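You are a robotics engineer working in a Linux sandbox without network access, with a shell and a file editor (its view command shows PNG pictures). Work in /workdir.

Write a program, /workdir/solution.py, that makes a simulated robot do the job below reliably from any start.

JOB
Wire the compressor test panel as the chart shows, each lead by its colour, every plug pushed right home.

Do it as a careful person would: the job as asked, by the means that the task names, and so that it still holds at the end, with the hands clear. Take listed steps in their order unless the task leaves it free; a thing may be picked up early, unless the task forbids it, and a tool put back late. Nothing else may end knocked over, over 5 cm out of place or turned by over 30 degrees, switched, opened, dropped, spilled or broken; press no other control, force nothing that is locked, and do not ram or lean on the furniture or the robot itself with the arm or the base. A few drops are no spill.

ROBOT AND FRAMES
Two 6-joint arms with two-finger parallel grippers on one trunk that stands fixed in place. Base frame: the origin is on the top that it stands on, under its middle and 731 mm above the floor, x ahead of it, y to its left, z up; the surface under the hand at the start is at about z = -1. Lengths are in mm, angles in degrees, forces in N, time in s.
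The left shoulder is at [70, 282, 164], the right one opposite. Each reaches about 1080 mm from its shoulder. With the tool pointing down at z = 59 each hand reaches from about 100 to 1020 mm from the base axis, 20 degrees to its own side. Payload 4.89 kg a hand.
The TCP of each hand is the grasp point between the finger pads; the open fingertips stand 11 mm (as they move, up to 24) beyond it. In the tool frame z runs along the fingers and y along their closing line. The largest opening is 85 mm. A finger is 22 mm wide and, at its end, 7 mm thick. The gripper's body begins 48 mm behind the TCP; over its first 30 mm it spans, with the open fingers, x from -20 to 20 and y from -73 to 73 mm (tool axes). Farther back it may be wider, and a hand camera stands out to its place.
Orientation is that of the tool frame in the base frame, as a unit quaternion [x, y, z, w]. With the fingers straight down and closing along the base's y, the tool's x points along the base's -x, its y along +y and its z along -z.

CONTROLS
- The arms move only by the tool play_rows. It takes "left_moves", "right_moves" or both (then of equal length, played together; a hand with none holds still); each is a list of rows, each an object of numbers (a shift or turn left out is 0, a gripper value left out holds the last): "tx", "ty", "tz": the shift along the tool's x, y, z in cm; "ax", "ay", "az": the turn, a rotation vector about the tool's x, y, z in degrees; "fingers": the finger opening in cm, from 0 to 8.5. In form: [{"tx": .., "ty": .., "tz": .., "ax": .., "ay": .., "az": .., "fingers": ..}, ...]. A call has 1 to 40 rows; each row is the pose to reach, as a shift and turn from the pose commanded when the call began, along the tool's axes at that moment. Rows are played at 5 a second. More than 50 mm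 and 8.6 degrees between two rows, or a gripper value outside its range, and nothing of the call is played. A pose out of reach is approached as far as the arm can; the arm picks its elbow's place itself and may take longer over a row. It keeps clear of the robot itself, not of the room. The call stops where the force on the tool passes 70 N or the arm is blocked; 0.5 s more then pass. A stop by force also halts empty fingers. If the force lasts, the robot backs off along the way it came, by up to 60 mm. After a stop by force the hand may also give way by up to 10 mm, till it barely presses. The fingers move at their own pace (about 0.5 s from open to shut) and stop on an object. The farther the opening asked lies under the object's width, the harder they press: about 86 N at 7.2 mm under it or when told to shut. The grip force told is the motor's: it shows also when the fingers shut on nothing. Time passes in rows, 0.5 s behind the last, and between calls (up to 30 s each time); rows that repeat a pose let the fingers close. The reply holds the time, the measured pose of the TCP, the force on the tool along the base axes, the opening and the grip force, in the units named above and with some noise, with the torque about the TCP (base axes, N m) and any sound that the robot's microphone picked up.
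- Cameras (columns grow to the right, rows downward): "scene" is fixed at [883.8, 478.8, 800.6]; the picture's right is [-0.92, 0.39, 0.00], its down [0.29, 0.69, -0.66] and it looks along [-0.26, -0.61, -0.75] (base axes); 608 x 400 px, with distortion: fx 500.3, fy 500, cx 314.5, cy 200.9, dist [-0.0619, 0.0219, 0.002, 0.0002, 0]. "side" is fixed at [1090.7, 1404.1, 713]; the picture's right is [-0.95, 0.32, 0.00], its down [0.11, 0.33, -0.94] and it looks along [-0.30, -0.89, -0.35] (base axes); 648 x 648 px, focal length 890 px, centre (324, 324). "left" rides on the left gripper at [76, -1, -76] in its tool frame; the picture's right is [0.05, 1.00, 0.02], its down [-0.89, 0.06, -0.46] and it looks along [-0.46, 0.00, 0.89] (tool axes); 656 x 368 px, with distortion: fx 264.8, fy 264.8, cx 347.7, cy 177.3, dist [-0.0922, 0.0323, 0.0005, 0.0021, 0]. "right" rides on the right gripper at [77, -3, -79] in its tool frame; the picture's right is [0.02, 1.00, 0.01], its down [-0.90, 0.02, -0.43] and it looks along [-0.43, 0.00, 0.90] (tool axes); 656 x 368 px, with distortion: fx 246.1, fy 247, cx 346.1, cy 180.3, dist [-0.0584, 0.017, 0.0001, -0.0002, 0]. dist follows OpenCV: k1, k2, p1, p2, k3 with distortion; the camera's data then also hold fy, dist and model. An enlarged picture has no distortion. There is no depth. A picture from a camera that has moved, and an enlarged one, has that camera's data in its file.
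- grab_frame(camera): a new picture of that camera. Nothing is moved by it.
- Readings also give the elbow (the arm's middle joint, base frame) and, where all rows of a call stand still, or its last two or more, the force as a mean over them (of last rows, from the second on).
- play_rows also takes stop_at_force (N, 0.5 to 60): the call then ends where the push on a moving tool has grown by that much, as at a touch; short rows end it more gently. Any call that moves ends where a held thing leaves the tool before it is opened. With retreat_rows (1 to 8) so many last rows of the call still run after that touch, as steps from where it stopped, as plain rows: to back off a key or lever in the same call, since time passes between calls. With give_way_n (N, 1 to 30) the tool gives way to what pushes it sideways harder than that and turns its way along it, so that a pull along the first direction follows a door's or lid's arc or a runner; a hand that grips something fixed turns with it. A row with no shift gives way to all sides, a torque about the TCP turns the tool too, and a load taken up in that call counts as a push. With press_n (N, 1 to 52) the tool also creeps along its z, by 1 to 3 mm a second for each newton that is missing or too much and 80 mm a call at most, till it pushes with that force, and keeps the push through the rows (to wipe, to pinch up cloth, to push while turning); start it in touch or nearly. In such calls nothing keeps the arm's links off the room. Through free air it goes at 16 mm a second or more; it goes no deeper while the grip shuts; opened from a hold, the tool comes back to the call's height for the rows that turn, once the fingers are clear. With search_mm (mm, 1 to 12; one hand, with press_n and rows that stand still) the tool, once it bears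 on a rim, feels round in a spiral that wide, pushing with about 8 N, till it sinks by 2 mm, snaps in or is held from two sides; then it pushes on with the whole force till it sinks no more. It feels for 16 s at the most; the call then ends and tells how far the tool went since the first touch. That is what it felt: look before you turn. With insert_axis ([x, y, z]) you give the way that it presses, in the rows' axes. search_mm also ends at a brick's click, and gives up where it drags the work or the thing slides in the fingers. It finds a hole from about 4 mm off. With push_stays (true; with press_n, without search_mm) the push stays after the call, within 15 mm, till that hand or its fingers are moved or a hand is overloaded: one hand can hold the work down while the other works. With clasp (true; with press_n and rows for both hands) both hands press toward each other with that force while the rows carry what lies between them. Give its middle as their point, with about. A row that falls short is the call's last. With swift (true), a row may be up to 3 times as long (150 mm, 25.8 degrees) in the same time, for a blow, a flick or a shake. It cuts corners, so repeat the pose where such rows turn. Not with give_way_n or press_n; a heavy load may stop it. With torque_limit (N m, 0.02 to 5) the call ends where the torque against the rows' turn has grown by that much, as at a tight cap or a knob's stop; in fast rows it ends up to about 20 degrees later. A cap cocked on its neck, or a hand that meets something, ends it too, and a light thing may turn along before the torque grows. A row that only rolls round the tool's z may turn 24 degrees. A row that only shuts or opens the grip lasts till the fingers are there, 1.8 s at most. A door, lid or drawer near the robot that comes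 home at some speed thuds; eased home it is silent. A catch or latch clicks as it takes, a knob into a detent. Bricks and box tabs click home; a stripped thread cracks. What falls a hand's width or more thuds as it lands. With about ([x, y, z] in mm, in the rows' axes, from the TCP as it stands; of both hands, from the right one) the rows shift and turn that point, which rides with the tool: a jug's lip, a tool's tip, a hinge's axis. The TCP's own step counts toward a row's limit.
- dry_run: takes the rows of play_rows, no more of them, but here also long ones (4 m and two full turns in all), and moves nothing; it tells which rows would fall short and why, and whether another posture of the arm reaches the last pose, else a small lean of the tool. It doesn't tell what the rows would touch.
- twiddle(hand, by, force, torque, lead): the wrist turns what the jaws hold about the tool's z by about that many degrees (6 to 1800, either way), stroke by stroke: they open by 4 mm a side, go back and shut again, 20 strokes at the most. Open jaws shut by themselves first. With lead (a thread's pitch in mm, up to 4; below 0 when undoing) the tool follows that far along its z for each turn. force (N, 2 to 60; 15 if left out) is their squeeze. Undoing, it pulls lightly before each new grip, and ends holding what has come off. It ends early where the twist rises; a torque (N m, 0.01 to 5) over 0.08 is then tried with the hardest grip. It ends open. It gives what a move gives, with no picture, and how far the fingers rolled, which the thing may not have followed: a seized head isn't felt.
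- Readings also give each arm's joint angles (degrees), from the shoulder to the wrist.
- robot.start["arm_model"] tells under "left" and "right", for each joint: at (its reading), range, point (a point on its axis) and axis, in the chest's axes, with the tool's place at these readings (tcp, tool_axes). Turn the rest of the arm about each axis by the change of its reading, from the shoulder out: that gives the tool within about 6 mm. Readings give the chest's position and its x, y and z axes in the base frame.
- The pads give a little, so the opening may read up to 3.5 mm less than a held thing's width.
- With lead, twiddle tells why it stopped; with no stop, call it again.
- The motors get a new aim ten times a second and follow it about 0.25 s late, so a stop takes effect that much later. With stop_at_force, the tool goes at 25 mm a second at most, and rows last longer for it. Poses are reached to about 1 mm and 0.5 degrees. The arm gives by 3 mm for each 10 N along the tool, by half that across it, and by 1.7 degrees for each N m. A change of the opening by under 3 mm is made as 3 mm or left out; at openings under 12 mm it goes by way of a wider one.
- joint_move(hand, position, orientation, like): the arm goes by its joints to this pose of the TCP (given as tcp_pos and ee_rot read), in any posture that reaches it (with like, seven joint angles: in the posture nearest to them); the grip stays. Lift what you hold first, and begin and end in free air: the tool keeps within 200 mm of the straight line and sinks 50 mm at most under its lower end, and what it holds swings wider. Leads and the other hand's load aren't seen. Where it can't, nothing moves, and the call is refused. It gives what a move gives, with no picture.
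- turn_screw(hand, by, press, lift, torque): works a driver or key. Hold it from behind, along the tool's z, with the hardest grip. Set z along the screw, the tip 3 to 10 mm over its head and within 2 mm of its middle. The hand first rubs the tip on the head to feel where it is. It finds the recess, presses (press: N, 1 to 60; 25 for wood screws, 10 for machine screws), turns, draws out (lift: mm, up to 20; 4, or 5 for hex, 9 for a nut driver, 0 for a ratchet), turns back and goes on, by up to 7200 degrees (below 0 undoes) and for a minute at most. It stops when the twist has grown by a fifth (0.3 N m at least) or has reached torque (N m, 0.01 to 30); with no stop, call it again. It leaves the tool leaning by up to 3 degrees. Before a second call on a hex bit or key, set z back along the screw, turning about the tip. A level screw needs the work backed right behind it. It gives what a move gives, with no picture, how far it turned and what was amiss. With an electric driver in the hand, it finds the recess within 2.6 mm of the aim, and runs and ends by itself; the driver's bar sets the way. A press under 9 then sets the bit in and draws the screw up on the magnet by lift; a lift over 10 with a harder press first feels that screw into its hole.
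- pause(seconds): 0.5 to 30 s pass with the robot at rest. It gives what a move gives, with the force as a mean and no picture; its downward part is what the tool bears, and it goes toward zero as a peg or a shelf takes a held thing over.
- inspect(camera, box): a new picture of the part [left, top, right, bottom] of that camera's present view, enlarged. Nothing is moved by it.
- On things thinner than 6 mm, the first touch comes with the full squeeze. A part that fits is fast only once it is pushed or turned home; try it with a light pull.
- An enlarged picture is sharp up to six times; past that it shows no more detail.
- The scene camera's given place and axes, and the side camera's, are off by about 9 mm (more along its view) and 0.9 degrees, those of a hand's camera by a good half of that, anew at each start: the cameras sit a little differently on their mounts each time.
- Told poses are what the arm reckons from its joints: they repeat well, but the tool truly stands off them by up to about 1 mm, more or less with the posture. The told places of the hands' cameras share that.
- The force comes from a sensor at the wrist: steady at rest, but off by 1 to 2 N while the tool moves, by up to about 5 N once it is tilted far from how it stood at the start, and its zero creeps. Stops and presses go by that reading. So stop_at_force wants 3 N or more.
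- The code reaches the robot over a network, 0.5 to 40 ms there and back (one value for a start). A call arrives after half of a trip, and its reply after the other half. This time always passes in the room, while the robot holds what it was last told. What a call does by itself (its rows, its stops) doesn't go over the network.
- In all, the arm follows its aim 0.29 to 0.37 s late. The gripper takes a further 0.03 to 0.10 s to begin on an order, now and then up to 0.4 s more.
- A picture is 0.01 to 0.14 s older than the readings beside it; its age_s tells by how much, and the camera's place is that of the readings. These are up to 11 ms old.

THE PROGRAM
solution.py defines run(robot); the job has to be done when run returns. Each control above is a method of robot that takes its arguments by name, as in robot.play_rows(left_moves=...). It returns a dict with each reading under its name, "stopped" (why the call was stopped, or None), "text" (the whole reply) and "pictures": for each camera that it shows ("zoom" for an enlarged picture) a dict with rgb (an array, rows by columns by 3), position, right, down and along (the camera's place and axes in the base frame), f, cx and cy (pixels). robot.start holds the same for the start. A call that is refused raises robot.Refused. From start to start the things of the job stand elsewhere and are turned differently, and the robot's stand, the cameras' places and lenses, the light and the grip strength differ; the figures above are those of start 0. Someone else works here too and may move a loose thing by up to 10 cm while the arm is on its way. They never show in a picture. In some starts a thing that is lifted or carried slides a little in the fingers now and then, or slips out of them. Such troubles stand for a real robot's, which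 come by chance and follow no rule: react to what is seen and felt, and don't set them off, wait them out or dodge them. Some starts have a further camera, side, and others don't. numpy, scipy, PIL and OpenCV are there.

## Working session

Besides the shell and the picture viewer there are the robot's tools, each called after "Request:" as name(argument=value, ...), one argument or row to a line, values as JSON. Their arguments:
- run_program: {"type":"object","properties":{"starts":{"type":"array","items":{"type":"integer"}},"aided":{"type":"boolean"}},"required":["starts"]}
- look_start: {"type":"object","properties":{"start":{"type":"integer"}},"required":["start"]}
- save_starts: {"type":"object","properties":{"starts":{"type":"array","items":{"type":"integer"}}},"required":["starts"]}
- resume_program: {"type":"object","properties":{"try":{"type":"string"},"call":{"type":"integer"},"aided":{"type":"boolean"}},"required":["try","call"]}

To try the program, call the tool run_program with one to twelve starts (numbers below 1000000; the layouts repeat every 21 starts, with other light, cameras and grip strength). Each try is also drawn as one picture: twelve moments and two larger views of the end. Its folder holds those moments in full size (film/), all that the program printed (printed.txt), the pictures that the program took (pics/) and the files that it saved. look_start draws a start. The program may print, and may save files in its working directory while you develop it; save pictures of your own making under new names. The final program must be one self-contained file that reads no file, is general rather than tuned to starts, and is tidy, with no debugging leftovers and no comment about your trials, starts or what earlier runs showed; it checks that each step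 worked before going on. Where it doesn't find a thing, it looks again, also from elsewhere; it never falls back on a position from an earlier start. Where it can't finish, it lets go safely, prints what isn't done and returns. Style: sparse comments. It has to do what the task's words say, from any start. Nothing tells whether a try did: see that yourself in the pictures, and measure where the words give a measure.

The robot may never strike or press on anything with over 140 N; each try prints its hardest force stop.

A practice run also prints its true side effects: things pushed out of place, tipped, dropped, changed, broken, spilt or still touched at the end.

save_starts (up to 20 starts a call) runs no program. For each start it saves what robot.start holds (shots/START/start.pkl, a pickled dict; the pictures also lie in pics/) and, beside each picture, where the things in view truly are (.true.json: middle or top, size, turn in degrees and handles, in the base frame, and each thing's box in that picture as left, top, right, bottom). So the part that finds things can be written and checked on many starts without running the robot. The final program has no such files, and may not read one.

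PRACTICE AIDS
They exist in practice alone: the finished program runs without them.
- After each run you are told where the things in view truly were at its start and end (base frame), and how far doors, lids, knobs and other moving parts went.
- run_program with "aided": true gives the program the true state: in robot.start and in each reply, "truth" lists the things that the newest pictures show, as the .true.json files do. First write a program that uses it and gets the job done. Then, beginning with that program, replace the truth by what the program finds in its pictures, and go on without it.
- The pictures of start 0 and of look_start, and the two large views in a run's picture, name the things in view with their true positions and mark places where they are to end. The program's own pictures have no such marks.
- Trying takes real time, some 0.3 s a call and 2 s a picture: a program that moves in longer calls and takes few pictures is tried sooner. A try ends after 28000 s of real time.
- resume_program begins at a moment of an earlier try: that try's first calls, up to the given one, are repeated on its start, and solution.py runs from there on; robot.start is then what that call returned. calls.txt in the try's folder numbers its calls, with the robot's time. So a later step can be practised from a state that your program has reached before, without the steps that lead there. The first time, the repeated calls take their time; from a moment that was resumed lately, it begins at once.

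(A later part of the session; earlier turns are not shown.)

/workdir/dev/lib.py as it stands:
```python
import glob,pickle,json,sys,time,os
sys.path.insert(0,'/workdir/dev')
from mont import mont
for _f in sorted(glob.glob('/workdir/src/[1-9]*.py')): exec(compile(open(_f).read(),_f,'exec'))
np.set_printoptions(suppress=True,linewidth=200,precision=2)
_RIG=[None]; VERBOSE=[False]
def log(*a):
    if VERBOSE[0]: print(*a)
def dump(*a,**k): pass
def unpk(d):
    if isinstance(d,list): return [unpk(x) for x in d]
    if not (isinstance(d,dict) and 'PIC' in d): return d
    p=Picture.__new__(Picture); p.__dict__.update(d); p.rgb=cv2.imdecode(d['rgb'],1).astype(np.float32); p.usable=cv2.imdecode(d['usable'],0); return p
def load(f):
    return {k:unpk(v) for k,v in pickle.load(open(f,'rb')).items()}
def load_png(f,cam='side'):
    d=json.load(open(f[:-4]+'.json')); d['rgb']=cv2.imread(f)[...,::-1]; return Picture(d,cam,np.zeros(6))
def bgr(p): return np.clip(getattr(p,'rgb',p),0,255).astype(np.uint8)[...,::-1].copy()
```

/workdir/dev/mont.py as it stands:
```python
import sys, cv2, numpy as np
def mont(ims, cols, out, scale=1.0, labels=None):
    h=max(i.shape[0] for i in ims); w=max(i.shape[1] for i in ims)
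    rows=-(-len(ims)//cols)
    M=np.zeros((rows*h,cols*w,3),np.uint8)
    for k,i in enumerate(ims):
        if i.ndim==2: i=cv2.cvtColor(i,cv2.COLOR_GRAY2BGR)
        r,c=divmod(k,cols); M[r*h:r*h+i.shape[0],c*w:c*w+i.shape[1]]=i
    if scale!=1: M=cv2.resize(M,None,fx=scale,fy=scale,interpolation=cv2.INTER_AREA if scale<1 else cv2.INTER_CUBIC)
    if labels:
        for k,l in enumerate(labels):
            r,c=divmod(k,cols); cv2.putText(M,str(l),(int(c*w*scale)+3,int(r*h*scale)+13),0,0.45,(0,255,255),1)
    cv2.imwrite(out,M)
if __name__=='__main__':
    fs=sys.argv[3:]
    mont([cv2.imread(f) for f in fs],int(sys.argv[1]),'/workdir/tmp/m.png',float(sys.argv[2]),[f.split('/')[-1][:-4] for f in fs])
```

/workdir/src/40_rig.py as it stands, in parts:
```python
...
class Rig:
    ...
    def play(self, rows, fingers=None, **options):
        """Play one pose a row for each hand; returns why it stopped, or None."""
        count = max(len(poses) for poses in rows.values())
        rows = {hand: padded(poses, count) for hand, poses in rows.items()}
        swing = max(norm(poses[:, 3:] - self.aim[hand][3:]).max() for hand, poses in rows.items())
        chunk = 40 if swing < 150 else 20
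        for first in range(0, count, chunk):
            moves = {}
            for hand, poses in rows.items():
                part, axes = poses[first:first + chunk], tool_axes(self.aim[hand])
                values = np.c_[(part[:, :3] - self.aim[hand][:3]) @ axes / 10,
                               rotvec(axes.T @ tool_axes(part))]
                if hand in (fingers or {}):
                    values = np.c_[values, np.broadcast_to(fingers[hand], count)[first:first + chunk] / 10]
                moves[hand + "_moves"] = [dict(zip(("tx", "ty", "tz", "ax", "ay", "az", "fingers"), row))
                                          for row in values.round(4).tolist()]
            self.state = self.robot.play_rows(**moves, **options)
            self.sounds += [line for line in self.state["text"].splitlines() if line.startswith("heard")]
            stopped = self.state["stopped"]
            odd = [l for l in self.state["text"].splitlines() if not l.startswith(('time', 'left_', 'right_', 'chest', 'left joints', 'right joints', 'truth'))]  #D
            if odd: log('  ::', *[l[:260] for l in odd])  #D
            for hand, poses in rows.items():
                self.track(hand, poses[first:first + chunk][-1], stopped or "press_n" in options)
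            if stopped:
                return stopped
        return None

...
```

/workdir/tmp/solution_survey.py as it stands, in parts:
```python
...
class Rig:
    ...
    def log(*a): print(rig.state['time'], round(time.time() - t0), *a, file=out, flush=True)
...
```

```bash
cd /workdir && cut -c1-230 runs/012_start0/log.txt; ls runs/012_start0 | tr '\n' ' '
```

```text
0.0 2 rough [492.17  -3.41  48.     3.     1.17] [174.15 -35.39 264.73  -0.14   1.01]
15.2 28 cal True [480.44 -10.    51.45   3.04   1.18] [190.81 -28.05 264.03   0.5    1.  ] ['black', 'red', 'yellow', 'black', 'red', 'blue', 'yellow', 'blue', 'white', 'white']
23.6 39 survey 32 [480.36 -10.1   51.53   3.02   1.18] 10
23.6 40 wire red R [  36.57 -190.06  -34.53] 84.22 ('right', 0, array([ 529.38, -197.88,   36.  ,    2.  ,    0.  ,   -0.  ]), np.float64(20.83835789102165))
31.2 50   :: stopped in row 5 (right hand): the force on the tool changed by as much as was asked; the commanded pose now lies on the row's line, as far along as the tool got
31.2 50 landed [ 0.72 -0.52  3.3   0.18  0.34  0.12] [ 0.3 -0.3  1.6] 20.7
32.5 54 shut 12.0 11.84 [ 0.9  0.4 -0.2]
34.9 62 carried 11.7 [0.9 0.7 0.1] 10 [-50 -10 -10 -60]
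36.7 67 pressed [-7.4  6.9 45.9] [-0.68  0.83 -1.78  0.03  0.01  0.08]
36.7 67 local 4 [ 0.59 -0.44 -0.04 -0.11 -0.  ]
40.4 82   :: stopped in row 9 (right hand): the force on the tool changed by as much as was asked; the commanded pose now lies on the row's line, as far along as the tool got
40.4 82 push -6 [ 1.64  0.32 -0.54] [-2.06 -1.2  -1.9 ] [-7.32  7.68 50.4 ]
41.7 86   :: stopped in row 4 (right hand): the force on the tool changed by as much as was asked; the commanded pose now lies on the row's line, as far along as the tool got
41.7 86 push -9 [ 1.83  0.21 -0.74] [ 2.26  1.09 -3.  ] [-7.19  8.18 50.5 ]
43.0 89   :: stopped in row 4 (right hand): the force on the tool changed by as much as was asked; the commanded pose now lies on the row's line, as far along as the tool got
43.0 89 push -12 [ 1.93  0.1  -0.84] [ 2.23  0.49 -3.  ] [-7.52  7.69 50.5 ]
44.3 93   :: stopped in row 4 (right hand): the force on the tool changed by as much as was asked; the commanded pose now lies on the row's line, as far along as the tool got
44.3 93 push -15 [ 1.83  0.21 -0.84] [ 2.53  0.57 -2.7 ] [-7.59  8.2  52.6 ]
44.3 94 moved 2 [-0.21 -0.27 -0.02] -0.11
50.5 107 survey 32 [480.48 -10.34  51.64   3.06   1.18] 10
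50.5 108 wire white FAN [ 33.99 -25.   -34.64] 101.08 ('left', 8, array([521.02, -35.72,  37.3 , -23.  ,   3.13,   7.36]), np.float64(24.713811353803724))
50.5 108   way 2 14 [64.04 44.55 22.83]
58.6 117 landed [ 0.08  0.22 -1.8   0.11 -0.05 -0.27] [-0.3  0.   1.8] 24.9
59.9 121 shut 12.0 11.83 [ 0.5 -0.3  0.3]
62.9 132 carried 12.0 [ 1.  -0.7  1.3] -10 [ 50  20 -10  30]
64.8 140 pressed [-9.2 -6.7 47.3] [ 0.05 -1.22 -2.43 -0.22  0.35 -0.21]
64.8 140 local 3 [ 0.23 -0.44 -0.01  0.1  -0.  ]
67.7 151   :: stopped in row 6 (left hand): the force on the tool changed by as much as was asked; the commanded pose now lies on the row's line, as far along as the tool got
67.7 151 push -6 [ 6.71 -0.05 -1.7 ] [-3.94 -0.68 -3.1 ] [-10.36  -6.34  51.8 ]
69.0 155   :: stopped in row 4 (left hand): the force on the tool changed by as much as was asked; the commanded pose now lies on the row's line, as far along as the tool got
69.0 155 push -9 [ 5.53  0.31 -1.1 ] [-0.71 -0.16 -1.2 ] [-10.15  -6.15  51.6 ]
70.3 159   :: stopped in row 4 (left hand): the force on the tool changed by as much as was asked; the commanded pose now lies on the row's line, as far along as the tool got
70.3 159 push -12 [ 5.23  0.43 -1.2 ] [ 1.08 -0.36 -4.5 ] [-9.86 -6.27 51.5 ]
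71.6 164   :: stopped in row 4 (left hand): the force on the tool changed by as much as was asked; the commanded pose now lies on the row's line, as far along as the tool got
71.6 164 push -15 [ 5.24  0.53 -1.3 ] [ 1.91  0.1  -4.3 ] [-10.04  -5.96  51.6 ]
71.6 164 moved 2 [0.02 0.37 0.04] -0.18
77.2 177 survey 33 [480.51 -10.05  51.42   3.06   1.18] 10
77.2 178 wire blue COM [  40.37 -112.97  -34.42] 84.24 ('left', 0, array([ 529.2, -119.9,   36. ,   19. ,    0. ,   -0. ]), np.float64(20.833742916469916))
77.2 178   way 1 13 [73.32 42.43 63.18]
84.8 188 landed [ 0.2   0.5  -1.2   0.11 -0.25  0.07] [ 0.1 -0.9  2.6] 20.7
86.1 192 shut 12.0 11.83 [ 0.4 -0.8  0.7]
86.1 192   way 1 11 [77.59 38.73 23.21]
89.5 203 carried 11.7 [ 0.  -0.1  0.5] -10 [  6  10 -10  60]
90.7 207   :: stops so far: 1, the hardest at 70 N stopped in row 4 (right hand): the force on the tool passed its limit at 70 N (the readings are from after the stop); the commanded pose is now the measured one
90.7 207 pressed [ 0.1  0.3 -1.4] [-0.28  0.08 -0.86 -0.1  -0.07  0.08]
90.7 208 local 4 [-0.37 -0.59  0.06 -0.15  0.  ]
91.9 211   :: stops so far: 1, the hardest at 70 N
94.4 224   :: stops so far: 1, the hardest at 70 N
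94.4 224 push -6 [-2.22  1.3   2.2 ] [13.41  1.82  2.4 ] [ 0.04  0.7  -0.7 ]
95.5 228   :: stops so far: 1, the hardest at 70 N
95.5 228 push -9 [-4.92  1.33  2.5 ] [13.75  0.6   2.5 ] [ 0.14  0.69 -0.9 ]
96.6 234   :: stops so far: 1, the hardest at 70 N
96.6 234 push -12 [-8.42  1.31  2.9 ] [12.93  2.25  3.9 ] [-1.47  0.58  2.3 ]
97.8 239   :: stops so far: 1, the hardest at 70 N
97.8 239 push -15 [-11.62   1.38   2.2 ] [12.03  0.29  2.4 ] [-0.68  0.34  2.6 ]
97.8 240 moved 0 [0. 0. 0.] 0.0
99.7 247   :: stops so far: 1, the hardest at 70 N
101.0 248   :: stops so far: 1, the hardest at 70 N
104.0 252   :: stops so far: 1, the hardest at 70 N
104.0 254 survey 17 [463.69  -7.88  51.45   7.6    1.18] 10
104.0 254 wire blue T2B [  60.79 -155.83  -34.45] 92.27 ('left', 0, array([ 546.12, -152.38,   36.  ,   51.  ,    0.  ,   -0.  ]), np.float64(20.840108851318472))
104.0 254   way 1 14 [70.46 41.29 68.62]
108.7 258   :: stops so far: 1, the hardest at 70 N
110.0 261   :: stops so far: 1, the hardest at 70 N
111.9 268   :: stops so far: 1, the hardest at 70 N stopped in row 5 (left hand): the force on the tool changed by as much as was asked; the commanded pose now lies on the row's line, as far along as the tool got
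111.9 268 landed [ 0.58 -1.32  6.3   0.18 -0.31  0.11] [ 0.8 -0.4  4.6] 20.7
113.7 275   :: stops so far: 1, the hardest at 70 N
113.7 275   way 1 12 [83.86 55.28 45.95]
117.3 279   :: stops so far: 1, the hardest at 70 N
117.3 281 survey 33 [463.76  -7.98  51.49   7.59   1.18] 10
117.3 282 wire yellow S [ 67.66 143.29 -34.49] 92.27 ('left', 0, array([514.37, 142.94,  36.  ,  -1.  ,   0.  ,  -0.  ]), np.float64(20.840933756190697))
121.0 285   :: stops so far: 1, the hardest at 70 N
122.4 288   :: stops so far: 1, the hardest at 70 N
124.1 295   :: stops so far: 1, the hardest at 70 N
124.1 295 landed [-0.47  0.06 -1.3  -0.26 -0.   -0.23] [ 0.3 -0.1  4.4] 20.7
125.4 300   :: stops so far: 1, the hardest at 70 N
125.4 300 shut 12.0 11.84 [ 0.  -0.1  0.4]
128.6 314   :: stops so far: 1, the hardest at 70 N
128.6 314 carried 12.0 [0.8 0.7 0.9] -20 [-150   10  -10   60]
130.4 320   :: stops so far: 1, the hardest at 70 N
130.4 320 pressed [-9.3 -4.  47.7] [-0.88 -0.77 -1.75  0.4  -0.42 -0.05]
130.4 321 local 3 [-0.41 -0.22  0.07 -0.17  0.  ]
131.6 326   :: stops so far: 1, the hardest at 70 N
134.1 338   :: heard: snap stops so far: 1, the hardest at 70 N
134.1 338 push -6 [-1.26  0.4  -0.57] [16.94 -1.6  -4.2 ] [-10.05  -2.83  50.5 ]
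134.1 339 moved 1 [ 0.13  0.47 -0.  ] 0.01
136.0 345   :: stops so far: 1, the hardest at 70 N
137.3 348   :: stops so far: 1, the hardest at 70 N
140.3 351   :: stops so far: 1, the hardest at 70 N
140.3 353 survey 32 [463.86  -7.92  51.59   7.59   1.18] 10
140.3 354 wire yellow HERM [ 80.04 165.95 -34.59] 84.21 ('left', 0, array([522.04, 164.79,  36.  , -72.  ,   0.  ,  -0.  ]), np.float64(20.839656833061785))
144.3 357   :: stops so far: 1, the hardest at 70 N
145.7 358   :: stops so far: 1, the hardest at 70 N
147.4 361   :: stops so far: 1, the hardest at 70 N
147.4 361 landed [ 0.16  0.01 -1.6  -0.18  0.25 -0.04] [-0.3  0.6  4. ] 20.7
148.7 366   :: stops so far: 1, the hardest at 70 N
148.7 366 shut 11.7 11.84 [0.6 0.2 0.7]
152.9 384   :: stops so far: 1, the hardest at 70 N
152.9 384 carried 11.7 [ 0.2 -0.2  0.9] -10 [-22  10 -10  60]
154.8 393   :: stops so far: 1, the hardest at 70 N
154.8 393 pressed [-9.9 -4.2 47. ] [-0.17 -0.17 -1.84 -0.11  0.09  0.12]
154.8 393 local 3 [-0.33 -0.56  0.03 -0.05  0.  ]
155.9 398   :: stops so far: 1, the hardest at 70 N
158.4 409   :: stops so far: 1, the hardest at 70 N stopped in row 9 (left hand): the force on the tool changed by as much as was asked; the commanded pose now lies on the row's line, as far along as the tool got
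158.4 409 push -6 [ 3.59  0.36 -0.55] [ 2.07  0.43 -0.4 ] [-10.76  -2.81  51.7 ]
159.7 414   :: stops so far: 1, the hardest at 70 N stopped in row 4 (left hand): the force on the tool changed by as much as was asked; the commanded pose now lies on the row's line, as far along as the tool got
159.7 414 push -9 [ 3.79  0.34 -0.75] [ 2.25 -0.5  -1.2 ] [-10.76  -2.81  51.7 ]
161.1 419   :: stops so far: 1, the hardest at 70 N stopped in row 4 (left hand): the force on the tool changed by as much as was asked; the commanded pose now lies on the row's line, as far along as the tool got
161.1 419 push -12 [ 3.9   0.42 -0.95] [ 1.31  0.73 -1.2 ] [-10.78  -2.91  51.7 ]
162.4 423   :: stops so far: 1, the hardest at 70 N stopped in row 4 (left hand): the force on the tool changed by as much as was asked; the commanded pose now lies on the row's line, as far along as the tool got
162.4 423 push -15 [ 3.8   0.44 -0.95] [ 2.27  0.41 -1.  ] [-10.35  -2.77  51.5 ]
162.4 424 moved 1 [0.26 0.11 0.  ] -0.0
164.3 429   :: stops so far: 1, the hardest at 70 N
165.7 432   :: stops so far: 1, the hardest at 70 N
168.6 435   :: stops so far: 1, the hardest at 70 N
168.6 437 survey 33 [463.92  -7.77  51.71   7.61   1.18] 10
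168.6 438 wire black C [ 54.76  70.16 -34.71] 92.33 ('right', 0, array([511.38,  69.12,  36.  ,   2.  ,   0.  ,  -0.  ]), np.float64(20.832215221442887))
168.6 438   way 1 11 [33.43 63.15 31.52]
173.3 447   :: stops so far: 1, the hardest at 70 N
174.7 454   :: stops so far: 1, the hardest at 70 N
176.5 465   :: stops so far: 1, the hardest at 70 N stopped in row 5 (right hand): the force on the tool changed by as much as was asked; the commanded pose now lies on the row's line, as far along as the tool got
176.5 465 landed [ 0.42 -0.42  5.3   0.06  0.    0.  ] [ 1.3 -0.4  4.2] 20.7
178.3 475   :: stops so far: 1, the hardest at 70 N
178.3 475   way 1 11 [31.86 57.21 21.95]
181.6 478   :: stops so far: 1, the hardest at 70 N
181.6 480 survey 32 [464.1   -7.71  51.69   7.61   1.18] 10
181.6 481 wire black T1 [ 60.   110.79 -34.69] 84.25 ('left', 0, array([511.38, 110.18,  36.  ,   3.  ,   0.  ,  -0.  ]), np.float64(20.831596555682715))
185.3 484   :: stops so far: 1, the hardest at 70 N
186.7 487   :: stops so far: 1, the hardest at 70 N
188.3 493   :: stops so far: 1, the hardest at 70 N stopped in row 5 (left hand): the force on the tool changed by as much as was asked; the commanded pose now lies on the row's line, as far along as the tool got
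188.3 493 landed [ 1.22 -1.18  7.4  -0.02 -0.34 -0.24] [0.8 0.  0.7] 20.7
189.9 502   :: stops so far: 1, the hardest at 70 N
192.9 505   :: stops so far: 1, the hardest at 70 N
192.9 507 survey 31 [463.85  -7.74  51.57   7.6    1.18] 10
192.9 507 wire red R [  83.18 -140.39  -30.57] 84.22 ('right', 0, array([ 564.53, -138.35,   40.  ,  -98.  ,    0.  ,   -0.  ]), np.float64(20.835521811127943))
197.3 512   :: stops so far: 1, the hardest at 70 N
198.7 514   :: stops so far: 1, the hardest at 70 N
200.1 522   :: stops so far: 1, the hardest at 70 N stopped in row 5 (right hand): the force on the tool changed by as much as was asked; the commanded pose now lies on the row's line, as far along as the tool got
200.1 522 landed [-1.03  0.75  9.1  -0.11  0.16 -0.01] [-0.6  0.   2.7] 21.3
201.8 530   :: stops so far: 1, the hardest at 70 N
205.9 534   :: stops so far: 1, the hardest at 70 N
205.9 536 survey 32 [463.9   -7.73  51.62   7.62   1.18] 10
205.9 536 wire white FAN [ 94.55  -7.69 -34.62] 92.31 ('left', 0, array([ 557.63,   -5.09,   36.  , -114.  ,    0.  ,   -0.  ]), np.float64(20.83716408046091))
210.8 541   :: stops so far: 1, the hardest at 70 N
212.1 543   :: stops so far: 1, the hardest at 70 N
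213.8 546   :: stops so far: 1, the hardest at 70 N
213.8 546 landed [-0.53  0.49 -1.3   0.01  0.1   0.06] [ 0.2 -0.2  2.9] 20.7
215.2 550   :: stops so far: 1, the hardest at 70 N
215.2 550 shut 12.0 11.84 [ 0.7 -1.   1.1]
220.8 584   :: stops so far: 1, the hardest at 70 N
220.8 584 carried 12.0 [ 2.3 -0.3  5.2] -20 [ 50  10 -10  60]
222.6 597   :: stops so far: 1, the hardest at 70 N
222.6 597 pressed [-7.5 -4.9 47. ] [ 0.07 -0.64 -2.27  0.21  0.04 -0.16]
222.6 598 local 4 [-0.52 -0.03  0.   -0.06  0.  ]
223.8 605   :: stops so far: 1, the hardest at 70 N
225.9 618   :: stops so far: 1, the hardest at 70 N stopped in row 8 (left hand): the force on the tool changed by as much as was asked; the commanded pose now lies on the row's line, as far along as the tool got
225.9 618 push -6 [8.33 0.47 3.9 ] [ 4.46 -0.59  0.  ] [-9.74 -4.96 52.7 ]
227.2 626   :: stops so far: 1, the hardest at 70 N stopped in row 4 (left hand): the force on the tool changed by as much as was asked; the commanded pose now lies on the row's line, as far along as the tool got
227.2 626 push -9 [8.23 0.48 3.9 ] [ 4.22 -0.16  1.1 ] [-9.68 -5.27 52.6 ]
228.5 631   :: stops so far: 1, the hardest at 70 N stopped in row 4 (left hand): the force on the tool changed by as much as was asked; the commanded pose now lies on the row's line, as far along as the tool got
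228.5 631 push -12 [8.34 0.56 3.8 ] [ 3.71 -0.19  0.2 ] [-9.95 -5.04 52.6 ]
229.8 637   :: stops so far: 1, the hardest at 70 N stopped in row 4 (left hand): the force on the tool changed by as much as was asked; the commanded pose now lies on the row's line, as far along as the tool got
229.8 637 push -15 [8.54 0.54 3.8 ] [ 3.68 -1.19  0.1 ] [-9.62 -4.88 52.5 ]
229.8 637 moved 1 [0.16 0.04 0.  ] -0.01
231.6 646   :: stops so far: 1, the hardest at 70 N
232.9 654   :: stops so far: 1, the hardest at 70 N
235.8 659   :: stops so far: 1, the hardest at 70 N
235.8 661 survey 33 [463.81  -7.63  51.68   7.66   1.18] 10
235.8 662 wire white M [ 21.79 131.62 -33.68] 98.92 ('left', 8, array([473.51, 124.93,  38.3 ,  -8.  ,   1.11,   7.92]), np.float64(24.714882056580162))
239.1 665   :: stops so far: 1, the hardest at 70 N
240.5 670   :: stops so far: 1, the hardest at 70 N
242.2 678   :: stops so far: 1, the hardest at 70 N
242.2 678 landed [-0.81  0.17 -2.1   0.07 -0.43  0.31] [ 0.5 -1.2  1. ] 24.9
243.5 685   :: stops so far: 1, the hardest at 70 N
243.5 685 shut 12.0 11.84 [1.3 0.  0.3]
246.1 699   :: stops so far: 1, the hardest at 70 N
246.1 699 carried 12.0 [ 0.8 -0.7  0.9] -10 [ 78  10 -10  30]
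247.9 707   :: stops so far: 1, the hardest at 70 N
247.9 707 pressed [-8.1 -6.5 45.7] [ 0.51 -0.15 -2.03 -0.03  0.01 -0.21]
247.9 707 local 2 [ 0.39 -0.2  -0.01  0.08 -0.  ]
249.1 713   :: stops so far: 1, the hardest at 70 N
251.1 725   :: stops so far: 1, the hardest at 70 N stopped in row 7 (left hand): the force on the tool changed by as much as was asked; the commanded pose now lies on the row's line, as far along as the tool got
251.1 725 push -6 [ 9.33 -0.32  0.02] [ 2.18 -1.    1.  ] [-9.55 -5.66 50.3 ]
252.3 731   :: stops so far: 1, the hardest at 70 N stopped in row 4 (left hand): the force on the tool changed by as much as was asked; the commanded pose now lies on the row's line, as far along as the tool got
252.3 731 push -9 [ 9.53 -0.35  0.02] [ 2.46 -0.44  0.7 ] [-9.46 -5.78 50.2 ]
253.6 738   :: stops so far: 1, the hardest at 70 N stopped in row 4 (left hand): the force on the tool changed by as much as was asked; the commanded pose now lies on the row's line, as far along as the tool got
253.6 738 push -12 [ 9.55 -0.15 -0.18] [ 2.05 -0.48 -0.1 ] [-9.74 -5.54 50.4 ]
254.8 745   :: stops so far: 1, the hardest at 70 N stopped in row 4 (left hand): the force on the tool changed by as much as was asked; the commanded pose now lies on the row's line, as far along as the tool got
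254.8 745 push -15 [ 9.63 -0.36 -0.08] [ 1.64 -0.53  0.5 ] [-9.81 -5.33 50.4 ]
254.8 746 moved 1 [-0.01  0.15 -0.  ] -0.0
256.8 754   :: stops so far: 1, the hardest at 70 N
258.1 758   :: stops so far: 1, the hardest at 70 N
260.4 762   :: stops so far: 1, the hardest at 70 N
260.4 764 survey 33 [463.84  -7.27  51.5    7.71   1.18] 10
260.4 764 wire white M [ 29.7 174.6 -31.5] 83.92 ('left', 8, array([475.32, 168.07,  40.3 , -17.  ,   2.34,   7.65]), np.float64(20.837133571301074))
263.1 767   :: stops so far: 1, the hardest at 70 N
264.4 770   :: stops so far: 1, the hardest at 70 N
266.1 776   :: stops so far: 1, the hardest at 70 N
266.1 776 landed [ 0.18 -0.27 -2.   -0.19 -0.08  0.36] [ 0.4 -0.7  1.1] 20.7
268.1 785   :: stops so far: 1, the hardest at 70 N
268.1 785 shut 12.0 11.84 [ 0.2 -1.1  0.9]
270.9 800   :: stops so far: 1, the hardest at 70 N
270.9 800 carried 12.0 [ 0.2 -0.6  0.3] -10 [ 78  10 -10  30]
272.8 809   :: stops so far: 1, the hardest at 70 N
272.8 809 pressed [-8.9 -9.  46.2] [-0.35 -0.19 -1.86 -0.32  0.12 -0.32]
272.8 809 local 2 [ 0.05 -0.45 -0.01  0.02 -0.  ]
273.9 815   :: stops so far: 1, the hardest at 70 N
276.2 828   :: stops so far: 1, the hardest at 70 N stopped in row 9 (left hand): the force on the tool changed by as much as was asked; the commanded pose now lies on the row's line, as far along as the tool got
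276.2 828 push -6 [5.79 0.64 2.48] [ 3.45 -0.57  3.9 ] [-10.69  -8.14  50.8 ]
277.6 835   :: stops so far: 1, the hardest at 70 N stopped in row 4 (left hand): the force on the tool changed by as much as was asked; the commanded pose now lies on the row's line, as far along as the tool got
277.6 835 push -9 [5.99 0.61 2.28] [ 2.03 -0.68  2.3 ] [-10.4   -7.47  50.3 ]
279.0 843   :: stops so far: 1, the hardest at 70 N stopped in row 4 (left hand): the force on the tool changed by as much as was asked; the commanded pose now lies on the row's line, as far along as the tool got
279.0 843 push -12 [5.99 0.61 2.28] [ 2.31 -0.82  2.  ] [-10.65  -7.84  50.7 ]
280.4 850   :: stops so far: 1, the hardest at 70 N stopped in row 4 (left hand): the force on the tool changed by as much as was asked; the commanded pose now lies on the row's line, as far along as the tool got
280.4 850 push -15 [5.99 0.61 2.28] [ 2.   -0.88  2.6 ] [-10.64  -7.74  50.7 ]
280.4 850 moved 1 [0.46 0.14 0.  ] -0.06
282.3 857   :: stops so far: 1, the hardest at 70 N
283.6 861   :: stops so far: 1, the hardest at 70 N
285.9 863   :: stops so far: 1, the hardest at 70 N
285.9 865 survey 33 [464.04  -6.99  51.26   7.74   1.18] 10
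285.9 865 wire blue T2B [ 21.6   82.44 -32.26] inf None
calls.txt d001_setup.pkl d002_survey.pkl d003_hover.pkl d004_gripped.pkl d005_held.pkl d006_pre.pkl d007_survey.pkl d008_hover.pkl d009_gripped.pkl d010_held.pkl d011_pre.pkl d012_survey.pkl d013_hover.pkl d014_gripped.pkl d015_held.pkl d016_pre.pkl d017_survey.pkl d018_hover.pkl d019_missed.pkl d020_survey.pkl d021_hover.pkl d022_gripped.pkl d023_held.pkl d024_pre.pkl d025_survey.pkl d026_hover.pkl d027_gripped.pkl d028_held.pkl d029_pre.pkl d030_survey.pkl d031_hover.pkl d032_missed.pkl d033_survey.pkl d034_hover.pkl d035_missed.pkl d036_survey.pkl d037_hover.pkl d038_missed.pkl d039_survey.pkl d040_hover.pkl d041_gripped.pkl d042_held.pkl d043_pre.pkl d044_survey.pkl d045_hover.pkl d046_gripped.pkl d047_held.pkl d048_pre.pkl d049_survey.pkl d050_hover.pkl d051_gripped.pkl d052_held.pkl d053_pre.pkl d054_survey.pkl film film.png log.txt pics printed.txt solution.py 
```

```bash
cd /workdir && sed -i "s/'right joints', 'truth'))\]  #D/'right joints', 'truth', 'stops so far'))]  #D/" src/40_rig.py && cat > lg.sh <<'E'
#!/bin/bash
grep -v ':: stops so far: [0-9]*, the hardest at [0-9]* N$' $1/log.txt | sed -e 's/stops so far: [0-9]*, the hardest at [0-9]* N//' -e 's/ hand): the force on the tool changed by as much.*/) touch/' -e 's/(the readings are.*//' -e 's/np.float64//g' -e 's/array//g' -e 's/  */ /g' | cut -d' ' -f1,3- | cut -c1-${2:-170}
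E
chmod +x lg.sh; ./lg.sh runs/012_start3 | grep -v -e touch -e ' way ' -e 'push -12' -e 'push -9' -e local -e carried; echo; ./lg.sh runs/012_start13 | grep -v -e touch -e ' way ' -e 'push -12' -e 'push -9' -e local -e carried
```

```text
0.0 rough [462.58 -35.56 48. 12. 1.17] [177.24 -72.55 267.96 22.69 1. ]
14.9 cal True [472.85 -22.69 48.73 11.98 1.26] [170.47 -80.29 259.71 23.39 1. ] ['black', 'red', 'yellow', 'black', 'red', 'blue', 'yellow', 'blue', 'white', 'white']
23.2 survey 32 [472.87 -22.61 48.69 11.99 1.26] 10
23.2 wire red R [ 20.02 -198.47 -35.69] 133.43 ('left', 8, ([ 538.23, -214.34, 33.3 , -21. , 2.87, 7.47]), (29.61055888101699))
31.1 landed [ 0.37 -0.46 1.4 -0.02 -0.07 0.06] [ 0.3 -0.5 1.6] 30.0
32.4 shut 12.4 12.6 [8. 0.7 1.9]
37.1 pressed [-6.6 -6.5 48.2] [-1.07 0.59 -0.84 -0.04 0.05 -0.4 ]
40.7 push -6 [0.6 0.6 1.22] [18.74 -3.2 -1.3 ] [-8.28 -4.91 50.4 ]
42.8 :: heard: snap
42.8 moved 2 [-0.53 0.21 -0.03] -0.09
49.5 survey 31 [472.48 -22.57 48.53 11.81 1.26] 10
49.5 wire red T2A [ 67.25 -124.33 -30.53] 79.71 ('left', 0, ([ 565.08, -131.45, 37. , -35. , 0. , -0. ]), (21.603375670034808))
56.3 landed [-0.58 -0.35 0.9 -0.02 0.11 -0.03] [-0.9 -1.2 2.8] 22.0
57.5 shut 12.8 12.6 [-0.7 -1. 1.3]
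62.0 :: stopped in row 3 (right hand): the force on the tool passed its limit at 70 N 
62.0 pressed [1.1 0.1 0.7] [ 0.71 0.28 0.06 -0.11 0.1 0.14]
65.5 push -6 [ 6.57 1.61 -0.16] [ 0.25 -0.26 -0.9 ] [0.92 0.01 0.3 ]
69.4 push -15 [6.81 1.76 0.34] [ 2.06 0.09 -0.6 ] [1.16 0.17 0.2 ]
69.4 moved 2 [-0.58 0.11 -0.01] -0.04
75.3 survey 31 [472.09 -22.89 48.38 11.77 1.26] 10
75.3 wire white FAN [ 24.05 -30.11 -35.38] 117.68 ('left', 16, ([509.45, -48.96, 34.1 , -11. , 3.05, 15.71]), (29.616239962112182))
83.1 landed [ 0.75 -0.14 8.1 -0.01 0.18 -0.08] [ 1.2 -1.2 0.7] 30.0
88.0 survey 31 [471.85 -22.81 48.45 11.79 1.26] 10
88.0 wire white M [ 32.69 14.81 -35.45] 79.68 ('left', 0, ([502.31, -0.97, 32. , 24. , 0. , -0. ]), (21.611488573301585))
94.3 landed [ 0.39 -1.43 2.3 0.01 -0.11 -0.02] [0.3 0.6 1.5] 22.0
95.6 shut 12.8 12.61 [ 0.4 -0.1 0. ]
100.1 pressed [-3.1 -6.9 47.4] [ 1.89 0.05 -0.79 -0.08 -0.2 -0.63]
103.5 push -6 [ 4.18 -0.06 0.21] [ 0.35 -0.28 -1.9 ] [-4.75 -7.88 49.7 ]
107.4 push -15 [ 4.34 0.21 -0.09] [ 0.94 -0.4 -1.6 ] [-4.7 -7.18 49.8 ]
107.4 moved 2 [ 0.18 0.4 -0.05] -0.09
113.3 survey 31 [471.8 -22.27 48.4 11.78 1.26] 10
113.3 wire blue COM [ 54.77 -98.2 -35.4 ] 79.68 ('left', 0, ([ 546.3 , -105.84, 32. , 59. , 0. , -0. ]), (21.613752550313478))
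121.1 landed [-0.2 -0.86 -1.1 -0.18 -0.1 -0.06] [-0.1 -0.2 0.2] 22.0
122.4 shut 12.8 12.61 [0.2 0.5 0.3]
128.3 pressed [-4.5 -6.5 47.2] [ 2.69 -0.51 -0.84 -0.15 -0.33 -0.45]
131.8 push -6 [ 4.37 0.02 -1.22] [-1.42 1.52 -3.3 ] [-5.93 -6.95 52.1 ]
135.5 push -15 [ 4.56 -0.02 -1.42] [ 1.84 -0.48 -4.1 ] [-5.08 -6.81 52.5 ]
135.5 moved 1 [0.26 0.14 0. ] -0.02
141.3 survey 32 [471.7 -22.1 48.09 11.78 1.26] 10
141.3 wire blue T2B [ 92.94 -106.31 -35.09] 86.66 ('left', 0, ([ 585.1 , -105.74, 32. , 64. , 0. , -0. ]), (21.622788061482556))
148.6 landed [ 0.3 -0.26 1.5 0.11 -0.18 0.29] [-0.3 -0.3 2.1] 22.0
149.8 shut 12.8 12.62 [-1.4 -1. 1.4]
155.4 pressed [-2.8 -6.6 47.1] [ 2.67 -1.48 -0.26 -0.32 -0.42 -0.53]
159.0 push -6 [2.65 0.8 1.17] [0.39 0.43 0.4 ] [-4.78 -5.85 49.9 ]
162.9 push -15 [3.04 0.72 0.67] [ 1.64 -0.95 0.6 ] [-4.91 -5.01 50.1 ]
162.9 moved 1 [ 0. 0.45 -0. ] -0.01
168.7 survey 31 [471.73 -21.72 48.31 11.78 1.26] 10
168.7 wire yellow HERM [ 57.03 186.8 -35.31] 79.65 ('left', 0, ([490.22, 174.2 , 32. , 61. , 0. , -0. ]), (21.622820254067054))
175.1 landed [ 1.68 -0.1 7.4 -0.07 -0.1 -0.06] [1.1 1.2 0.7] 22.4
179.4 survey 31 [471.9 -21.81 48.4 11.79 1.26] 10
179.4 wire yellow S [ 87.47 175.14 -35.4 ] 86.68 ('left', 0, ([523.09, 168.41, 32. , 34. , 0. , -0. ]), (21.617420069435216))
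186.1 landed [ 0.71 -0.11 1.5 -0.06 0.03 -0.11] [-1.4 0.1 3.3] 22.0
187.3 shut 12.0 12.62 [ 1.2 -1. 2. ]
192.4 pressed [-3.8 -3.6 47.5] [ 2.78 -0.78 -0.65 -0.58 -0.53 -0.78]
196.2 push -6 [ 4.74 -0.73 1.57] [-0.25 -1.17 2. ] [-5.61 -1.88 50.3 ]
200.2 push -15 [ 5.11 -0.4 0.97] [ 2.41 -1.64 1.1 ] [-5.61 -1.88 50.5 ]
200.2 moved 1 [-0.09 0.37 -0. ] -0.01
206.0 survey 32 [471.86 -21.72 48.24 11.81 1.26] 10
206.0 wire black T1 [ 42.38 138.97 -35.24] 79.66 ('left', 0, ([486.52, 122.96, 32. , -1. , 0. , -0. ]), (21.617471479514442))
212.4 landed [-1.22 0.24 7.9 0.2 0.35 0.23] [ 0. -0.1 0.7] 22.0
216.6 survey 31 [471.7 -21.72 48.29 11.81 1.26] 10
216.6 wire black C [ 95.9 71.73 -35.29] 86.68 ('right', 0, ([552.5 , 68.31, 32. , 7. , 0. , -0. ]), (21.618096084397656))
224.0 landed [-0. 0.59 6.3 0.22 -0.02 0.34] [ 0.2 -0.1 0.8] 22.0
229.1 survey 32 [471.81 -21.77 48.43 11.8 1.26] 10
229.1 wire red T2A [ 55.71 107.31 -34.43] 109.03 ('left', 0, ([503.65, 96.33, 33. , 142. , 0. , -0. ]), (23.7996789162144))
236.5 landed [ 0.85 -0.03 20.2 -0.17 0.18 0.18] [ 0.3 -0.2 -0.4] 24.0
242.8 survey 31 [471.68 -21.77 48.38 11.82 1.26] 10
242.8 wire white FAN [ 8.74 -95.77 -17.38] inf None

0.0 rough [ 416.38 -145.05 48. -6. 1.17] [ 136.62 -119.16 258.63 -7.78 1. ]
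16.4 cal True [ 421.76 -149.59 45.83 -6.65 1.12] [ 141.67 -118.42 261.38 -7.94 1. ] ['black', 'red', 'yellow', 'black', 'red', 'blue', 'yellow', 'blue', 'white', 'white']
24.8 survey 34 [ 421.52 -149.74 45.19 -6.62 1.12] 10
24.8 wire red R [ 44.38 -188.64 -32.19] 222.9 ('left', 0, ([ 446.97, -343.06, 32. , -15. , 0. , -0. ]), (20.174932992336693))
33.2 landed [-0.37 -1.44 4.6 0.07 0. 0. ] [ 0.2 -0.1 1.5] 20.0
38.5 survey 34 [ 421.68 -149.87 45.57 -6.67 1.12] 10
38.5 wire red T2A [ 59.81 -165.3 -32.57] 109.64 ('left', 0, ([ 465.12, -321. , 32. , -0. , 0. , -0. ]), (20.164317642236327))
44.7 landed [-0.42 0. -0.4 0. -0.11 0. ] [0. 0.6 3.2] 20.0
46.0 shut 11.3 11.16 [-0.1 1. 3.3]
50.8 pressed [-10.2 -1.9 48. ] [-0.78 -0.57 -2.02 -0.41 -0.75 0.39]
54.2 :: heard: snap
54.2 push -6 [-0.5 0.44 -0.36] [18.21 -2.35 -6.4 ] [-10.08 -3.32 50.5 ]
54.2 moved 1 [0.04 0.01 0. ] 0.0
60.0 survey 34 [ 421.58 -149.87 45.33 -6.61 1.12] 10
60.0 wire white FAN [ 37.05 11.67 -32.33] 90.84 ('left', 8, ([ 464.87, -146.42, 33.3 , -37. , 4.81, 6.39]), (20.169252821780553))
65.8 landed [ 0.33 -1.38 9.1 0.06 0.05 -0.15] [-0.9 -0.4 1.4] 20.0
69.5 survey 34 [ 421.47 -149.72 45.48 -6.66 1.12] 10
69.5 wire white M [ 61.18 22.87 -32.48] 89.84 ('left', 0, ([ 488.09, -134.43, 32. , -6. , 0. , -0. ]), (20.16779989522165))
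75.6 landed [ 0.21 -1.07 -0.5 0.04 0.01 0.11] [0. 0.3 2.9] 20.0
76.9 shut 11.3 11.17 [ 0.4 -0.6 3.2]
81.3 pressed [-8.5 -6.1 48.9] [-0.59 -0.86 -1.31 0.1 0.05 -0.29]
84.7 :: heard: snap
84.7 push -6 [ 0.39 -0.04 -0.02] [21.69 -1.34 -3.3 ] [-8. -7.46 51.4 ]
84.7 moved 0 [0. 0. 0.] 0.0
90.5 survey 35 [ 421.86 -149.67 45.49 -6.63 1.12] 10
90.5 wire blue T2B [ 54.34 -94.86 -32.49] 102.93 ('left', 8, ([ 471.21, -251.4 , 33.3 , -11. , 1.53, 7.85]), (20.16979055126984))
96.9 landed [-0.11 0. 4.5 -0.04 -0.06 0.18] [ 0.3 -0.3 -0.4] 20.0
100.8 survey 35 [ 421.77 -149.75 45.35 -6.64 1.12] 10
100.8 wire blue COM [ 59.95 -72.79 -32.35] 89.73 ('left', 0, ([ 476.1 , -228.93, 32. , 1. , 0. , -0. ]), (20.17701900808282))
107.1 landed [ 0.9 0.23 4.8 -0.2 -0.23 -0.12] [0.9 0.8 0.8] 20.0
111.6 survey 35 [ 421.71 -149.67 45.38 -6.63 1.12] 10
111.6 wire yellow S [ 48.18 150.17 -32.38] 118.25 ('left', 16, ([496.27, -6.72, 34.1 , -4. , 1.12, 15.96]), (20.173941932538447))
119.5 landed [-0.87 -0.68 2.9 0.07 0.24 0.09] [ 1. -1.2 3.1] 20.0
120.8 shut 11.3 11.17 [ 1. -0.4 0.4]
126.3 pressed [-9.6 -6.4 49.1] [ 0.17 0.41 -0.94 -0.02 -0.5 -0.29]
129.7 :: heard: snap
129.7 push -6 [-1.21 0.77 0.53] [13.64 -2.15 -2.5 ] [-9.31 -7.41 51.9 ]
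129.7 moved 2 [0.03 0.1 0.02] 0.05
135.9 survey 34 [ 422. -149.51 45.56 -6.65 1.12] 10
135.9 wire yellow HERM [ 92.85 180.6 -31.56] 91.39 ('left', 0, ([535.64, 15.93, 33. , -81. , 0. , -0. ]), (20.167077151630394))
142.6 landed [-0.24 0.27 -1.6 0.01 0. 0. ] [-0.5 1.2 4. ] 20.0
143.9 shut 11.3 11.17 [0.5 0. 0.2]
149.8 pressed [-9.7 -3.3 48.7] [-0.47 -0.14 -1.48 -0.47 -0.58 -0.23]
153.1 :: heard: snap
153.1 push -6 [-0.7 0.17 0.78] [16.49 -1.62 -1.2 ] [-9.56 -4.43 51.2 ]
153.1 moved 1 [ 0.23 -0.12 0. ] 0.0
158.9 survey 34 [ 422.2 -149.38 45.28 -6.64 1.12] 10
158.9 wire black C [ 88.87 63.81 -32.28] 148.37 ('left', 16, ([526.8 , -99.18, 34.1 , -18. , 4.94, 15.22]), (20.169705180862046))
166.9 landed [ 0.2 -0.32 2.5 -0.01 -0.3 0.11] [-0.3 -0.6 2.5] 20.0
168.2 shut 11.3 11.17 [ 0.6 -2.2 1. ]
173.1 pressed [-9.7 -7.5 50.2] [-0.69 1.96 -1.96 0.6 -0.23 -0.41]
176.4 :: heard: snap
176.4 push -6 [-0.21 0.31 0.22] [17.23 -1.75 -3.2 ] [-10.73 -7.04 50.9 ]
176.4 moved 0 [0. 0. 0.] 0.0
182.9 survey 35 [ 422.41 -149.2 45.56 -6.66 1.12] 10
182.9 wire black T1 [ 94.52 106.21 -32.56] 100.26 ('left', 16, ([534.89, -61.66, 34.1 , -48. , 11.89, 10.71]), (20.16972845539081))
191.2 landed [-0.09 -0.24 -0.2 -0.01 -0.07 0.01] [ 0.1 -0.7 0.8] 20.0
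192.4 shut 11.3 11.17 [-0.2 -0.9 0.4]
197.5 pressed [-8.9 -7.5 48.5] [-0.26 0.85 -1.41 0.05 -0.43 -0.18]
200.8 :: heard: snap
200.8 push -6 [-0.96 0.48 -0.23] [13.59 -1.59 -4.5 ] [-8.19 -8.94 51.1 ]
200.8 moved 2 [ 0.32 -0.09 0.01] 0.05
207.1 survey 36 [ 422.47 -149.22 45.49 -6.67 1.12] 10
207.1 wire red R [ 40.69 -181.81 -32.49] 130.27 ('left', 16, ([ 449.74, -329.54, 34.1 , 32. , -8.48, 13.57]), (20.170064093751293))
214.5 landed [ 1.16 -1.06 28.7 0.26 -0.42 0.25] [ 0.6 -1.5 8.5] 20.0
219.7 survey 34 [ 422.4 -149.11 45.49 -6.68 1.12] 10
219.7 wire white FAN [ 31.83 2.29 -32.49] 219.71 ('left', -12, ([ 450.72, -153.15, 33.76, -163. , -3.51, 11.48]), (25.277820370677084))
228.9 landed [ 7.28 -2.05 28.54 0.35 -2.12 -0.49] [0.7 1. 2.1] 24.9
236.6 survey 34 [ 421.82 -149.09 45.46 -6.69 1.12] 10
236.6 wire blue T2B [ 55.54 -95.24 -32.46] 102.93 ('left', 8, ([ 472.23, -251.28, 33.3 , -10. , 1.39, 7.88]), (20.172976816599057))
242.2 landed [-0.13 -1.52 2.4 -0. -0. 0.06] [ 0.5 -0.7 0.8] 20.0
243.5 shut 11.3 11.17 [-0.9 -1.4 -0.1]
247.8 pressed [-12.3 -2. 47.1] [-1.32 0.4 -2.89 -0.05 -0.21 -0.28]
250.5 push -6 [22.02 1.2 10.44] [ 3.67 -3.8 -0.4 ] [-13.3 -3.37 52.7 ]
254.8 push -15 [22.81 1.29 12.34] [ 3.87 -4.68 -0.7 ] [-13.18 -2.65 52.3 ]
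254.8 moved 0 [0. 0. 0.] 0.0
260.0 survey 0 [ 421.82 -149.09 45.46 -6.69 1.12] 10
260.0 wire blue COM [39.47 6.24 9.54] 89.73 ('left', 0, ([ 464.45, -149.24, 74. , -33. , 0. , -0. ]), (20.172976816599057))
265.9 landed [-0.35 0.04 -2.2 0.26 -0.03 -0.11] [0.2 0.2 0.6] 20.0
267.1 shut 11.3 11.17 [-0.3 -0.1 0.2]
271.6 pressed [-10.4 -4.3 47.6] [-0.61 -0.24 -1.49 -0.13 0.03 -0.31]
275.2 push -6 [5.41 1.36 8.63] [-1.01 0.89 3.8 ] [-12.05 -6.25 51.6 ]
279.7 push -15 [1.2 1.16 8.83] [0.6 0.88 5.5 ] [-12.37 -6.99 51.8 ]
279.7 moved 0 [0. 0. 0.] 0.0
285.5 survey 4 [ 436.12 -151.64 45.49 -6.73 1.12] 10
285.5 wire red R [ 38.89 -171.37 -32.49] 126.58 ('left', 16, ([ 461.53, -319.98, 34.1 , 43. , -10.91, 11.7 ]), (20.173186443167822))
292.1 landed [ 1.47 -0.32 17.3 -0.13 0.01 -0.3 ] [ 1.2 -0.6 1.1] 20.0
```

```bash
cd /workdir && cat > dev/show.py <<'E'
from lib import *
# show.py run cols scale name:idx ...
run,cols,scale=sys.argv[1],int(sys.argv[2]),float(sys.argv[3])
ims=[];lab=[]
for a in sys.argv[4:]:
    n,_,i=a.partition(':')
    for f in sorted(glob.glob(f'/workdir/runs/{run}/d*{n}*.pkl')):
        d=load(f)
        for k,v in enumerate(d['views']):
            if i=='' or str(k) in i.split(','):
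                im=bgr(v); im=cv2.resize(im,(656,int(im.shape[0]*656/im.shape[1])),interpolation=cv2.INTER_AREA)[:400]
                ims.append(im); lab.append(os.path.basename(f)[:-4]+' '+v.camera)
print(len(ims), v.size)
mont(ims,cols,'/workdir/tmp/m.png',scale,lab)
E
cd dev; python show.py 012_start13 4 0.7 missed:0,1
```

```text
14 [608 397]
```

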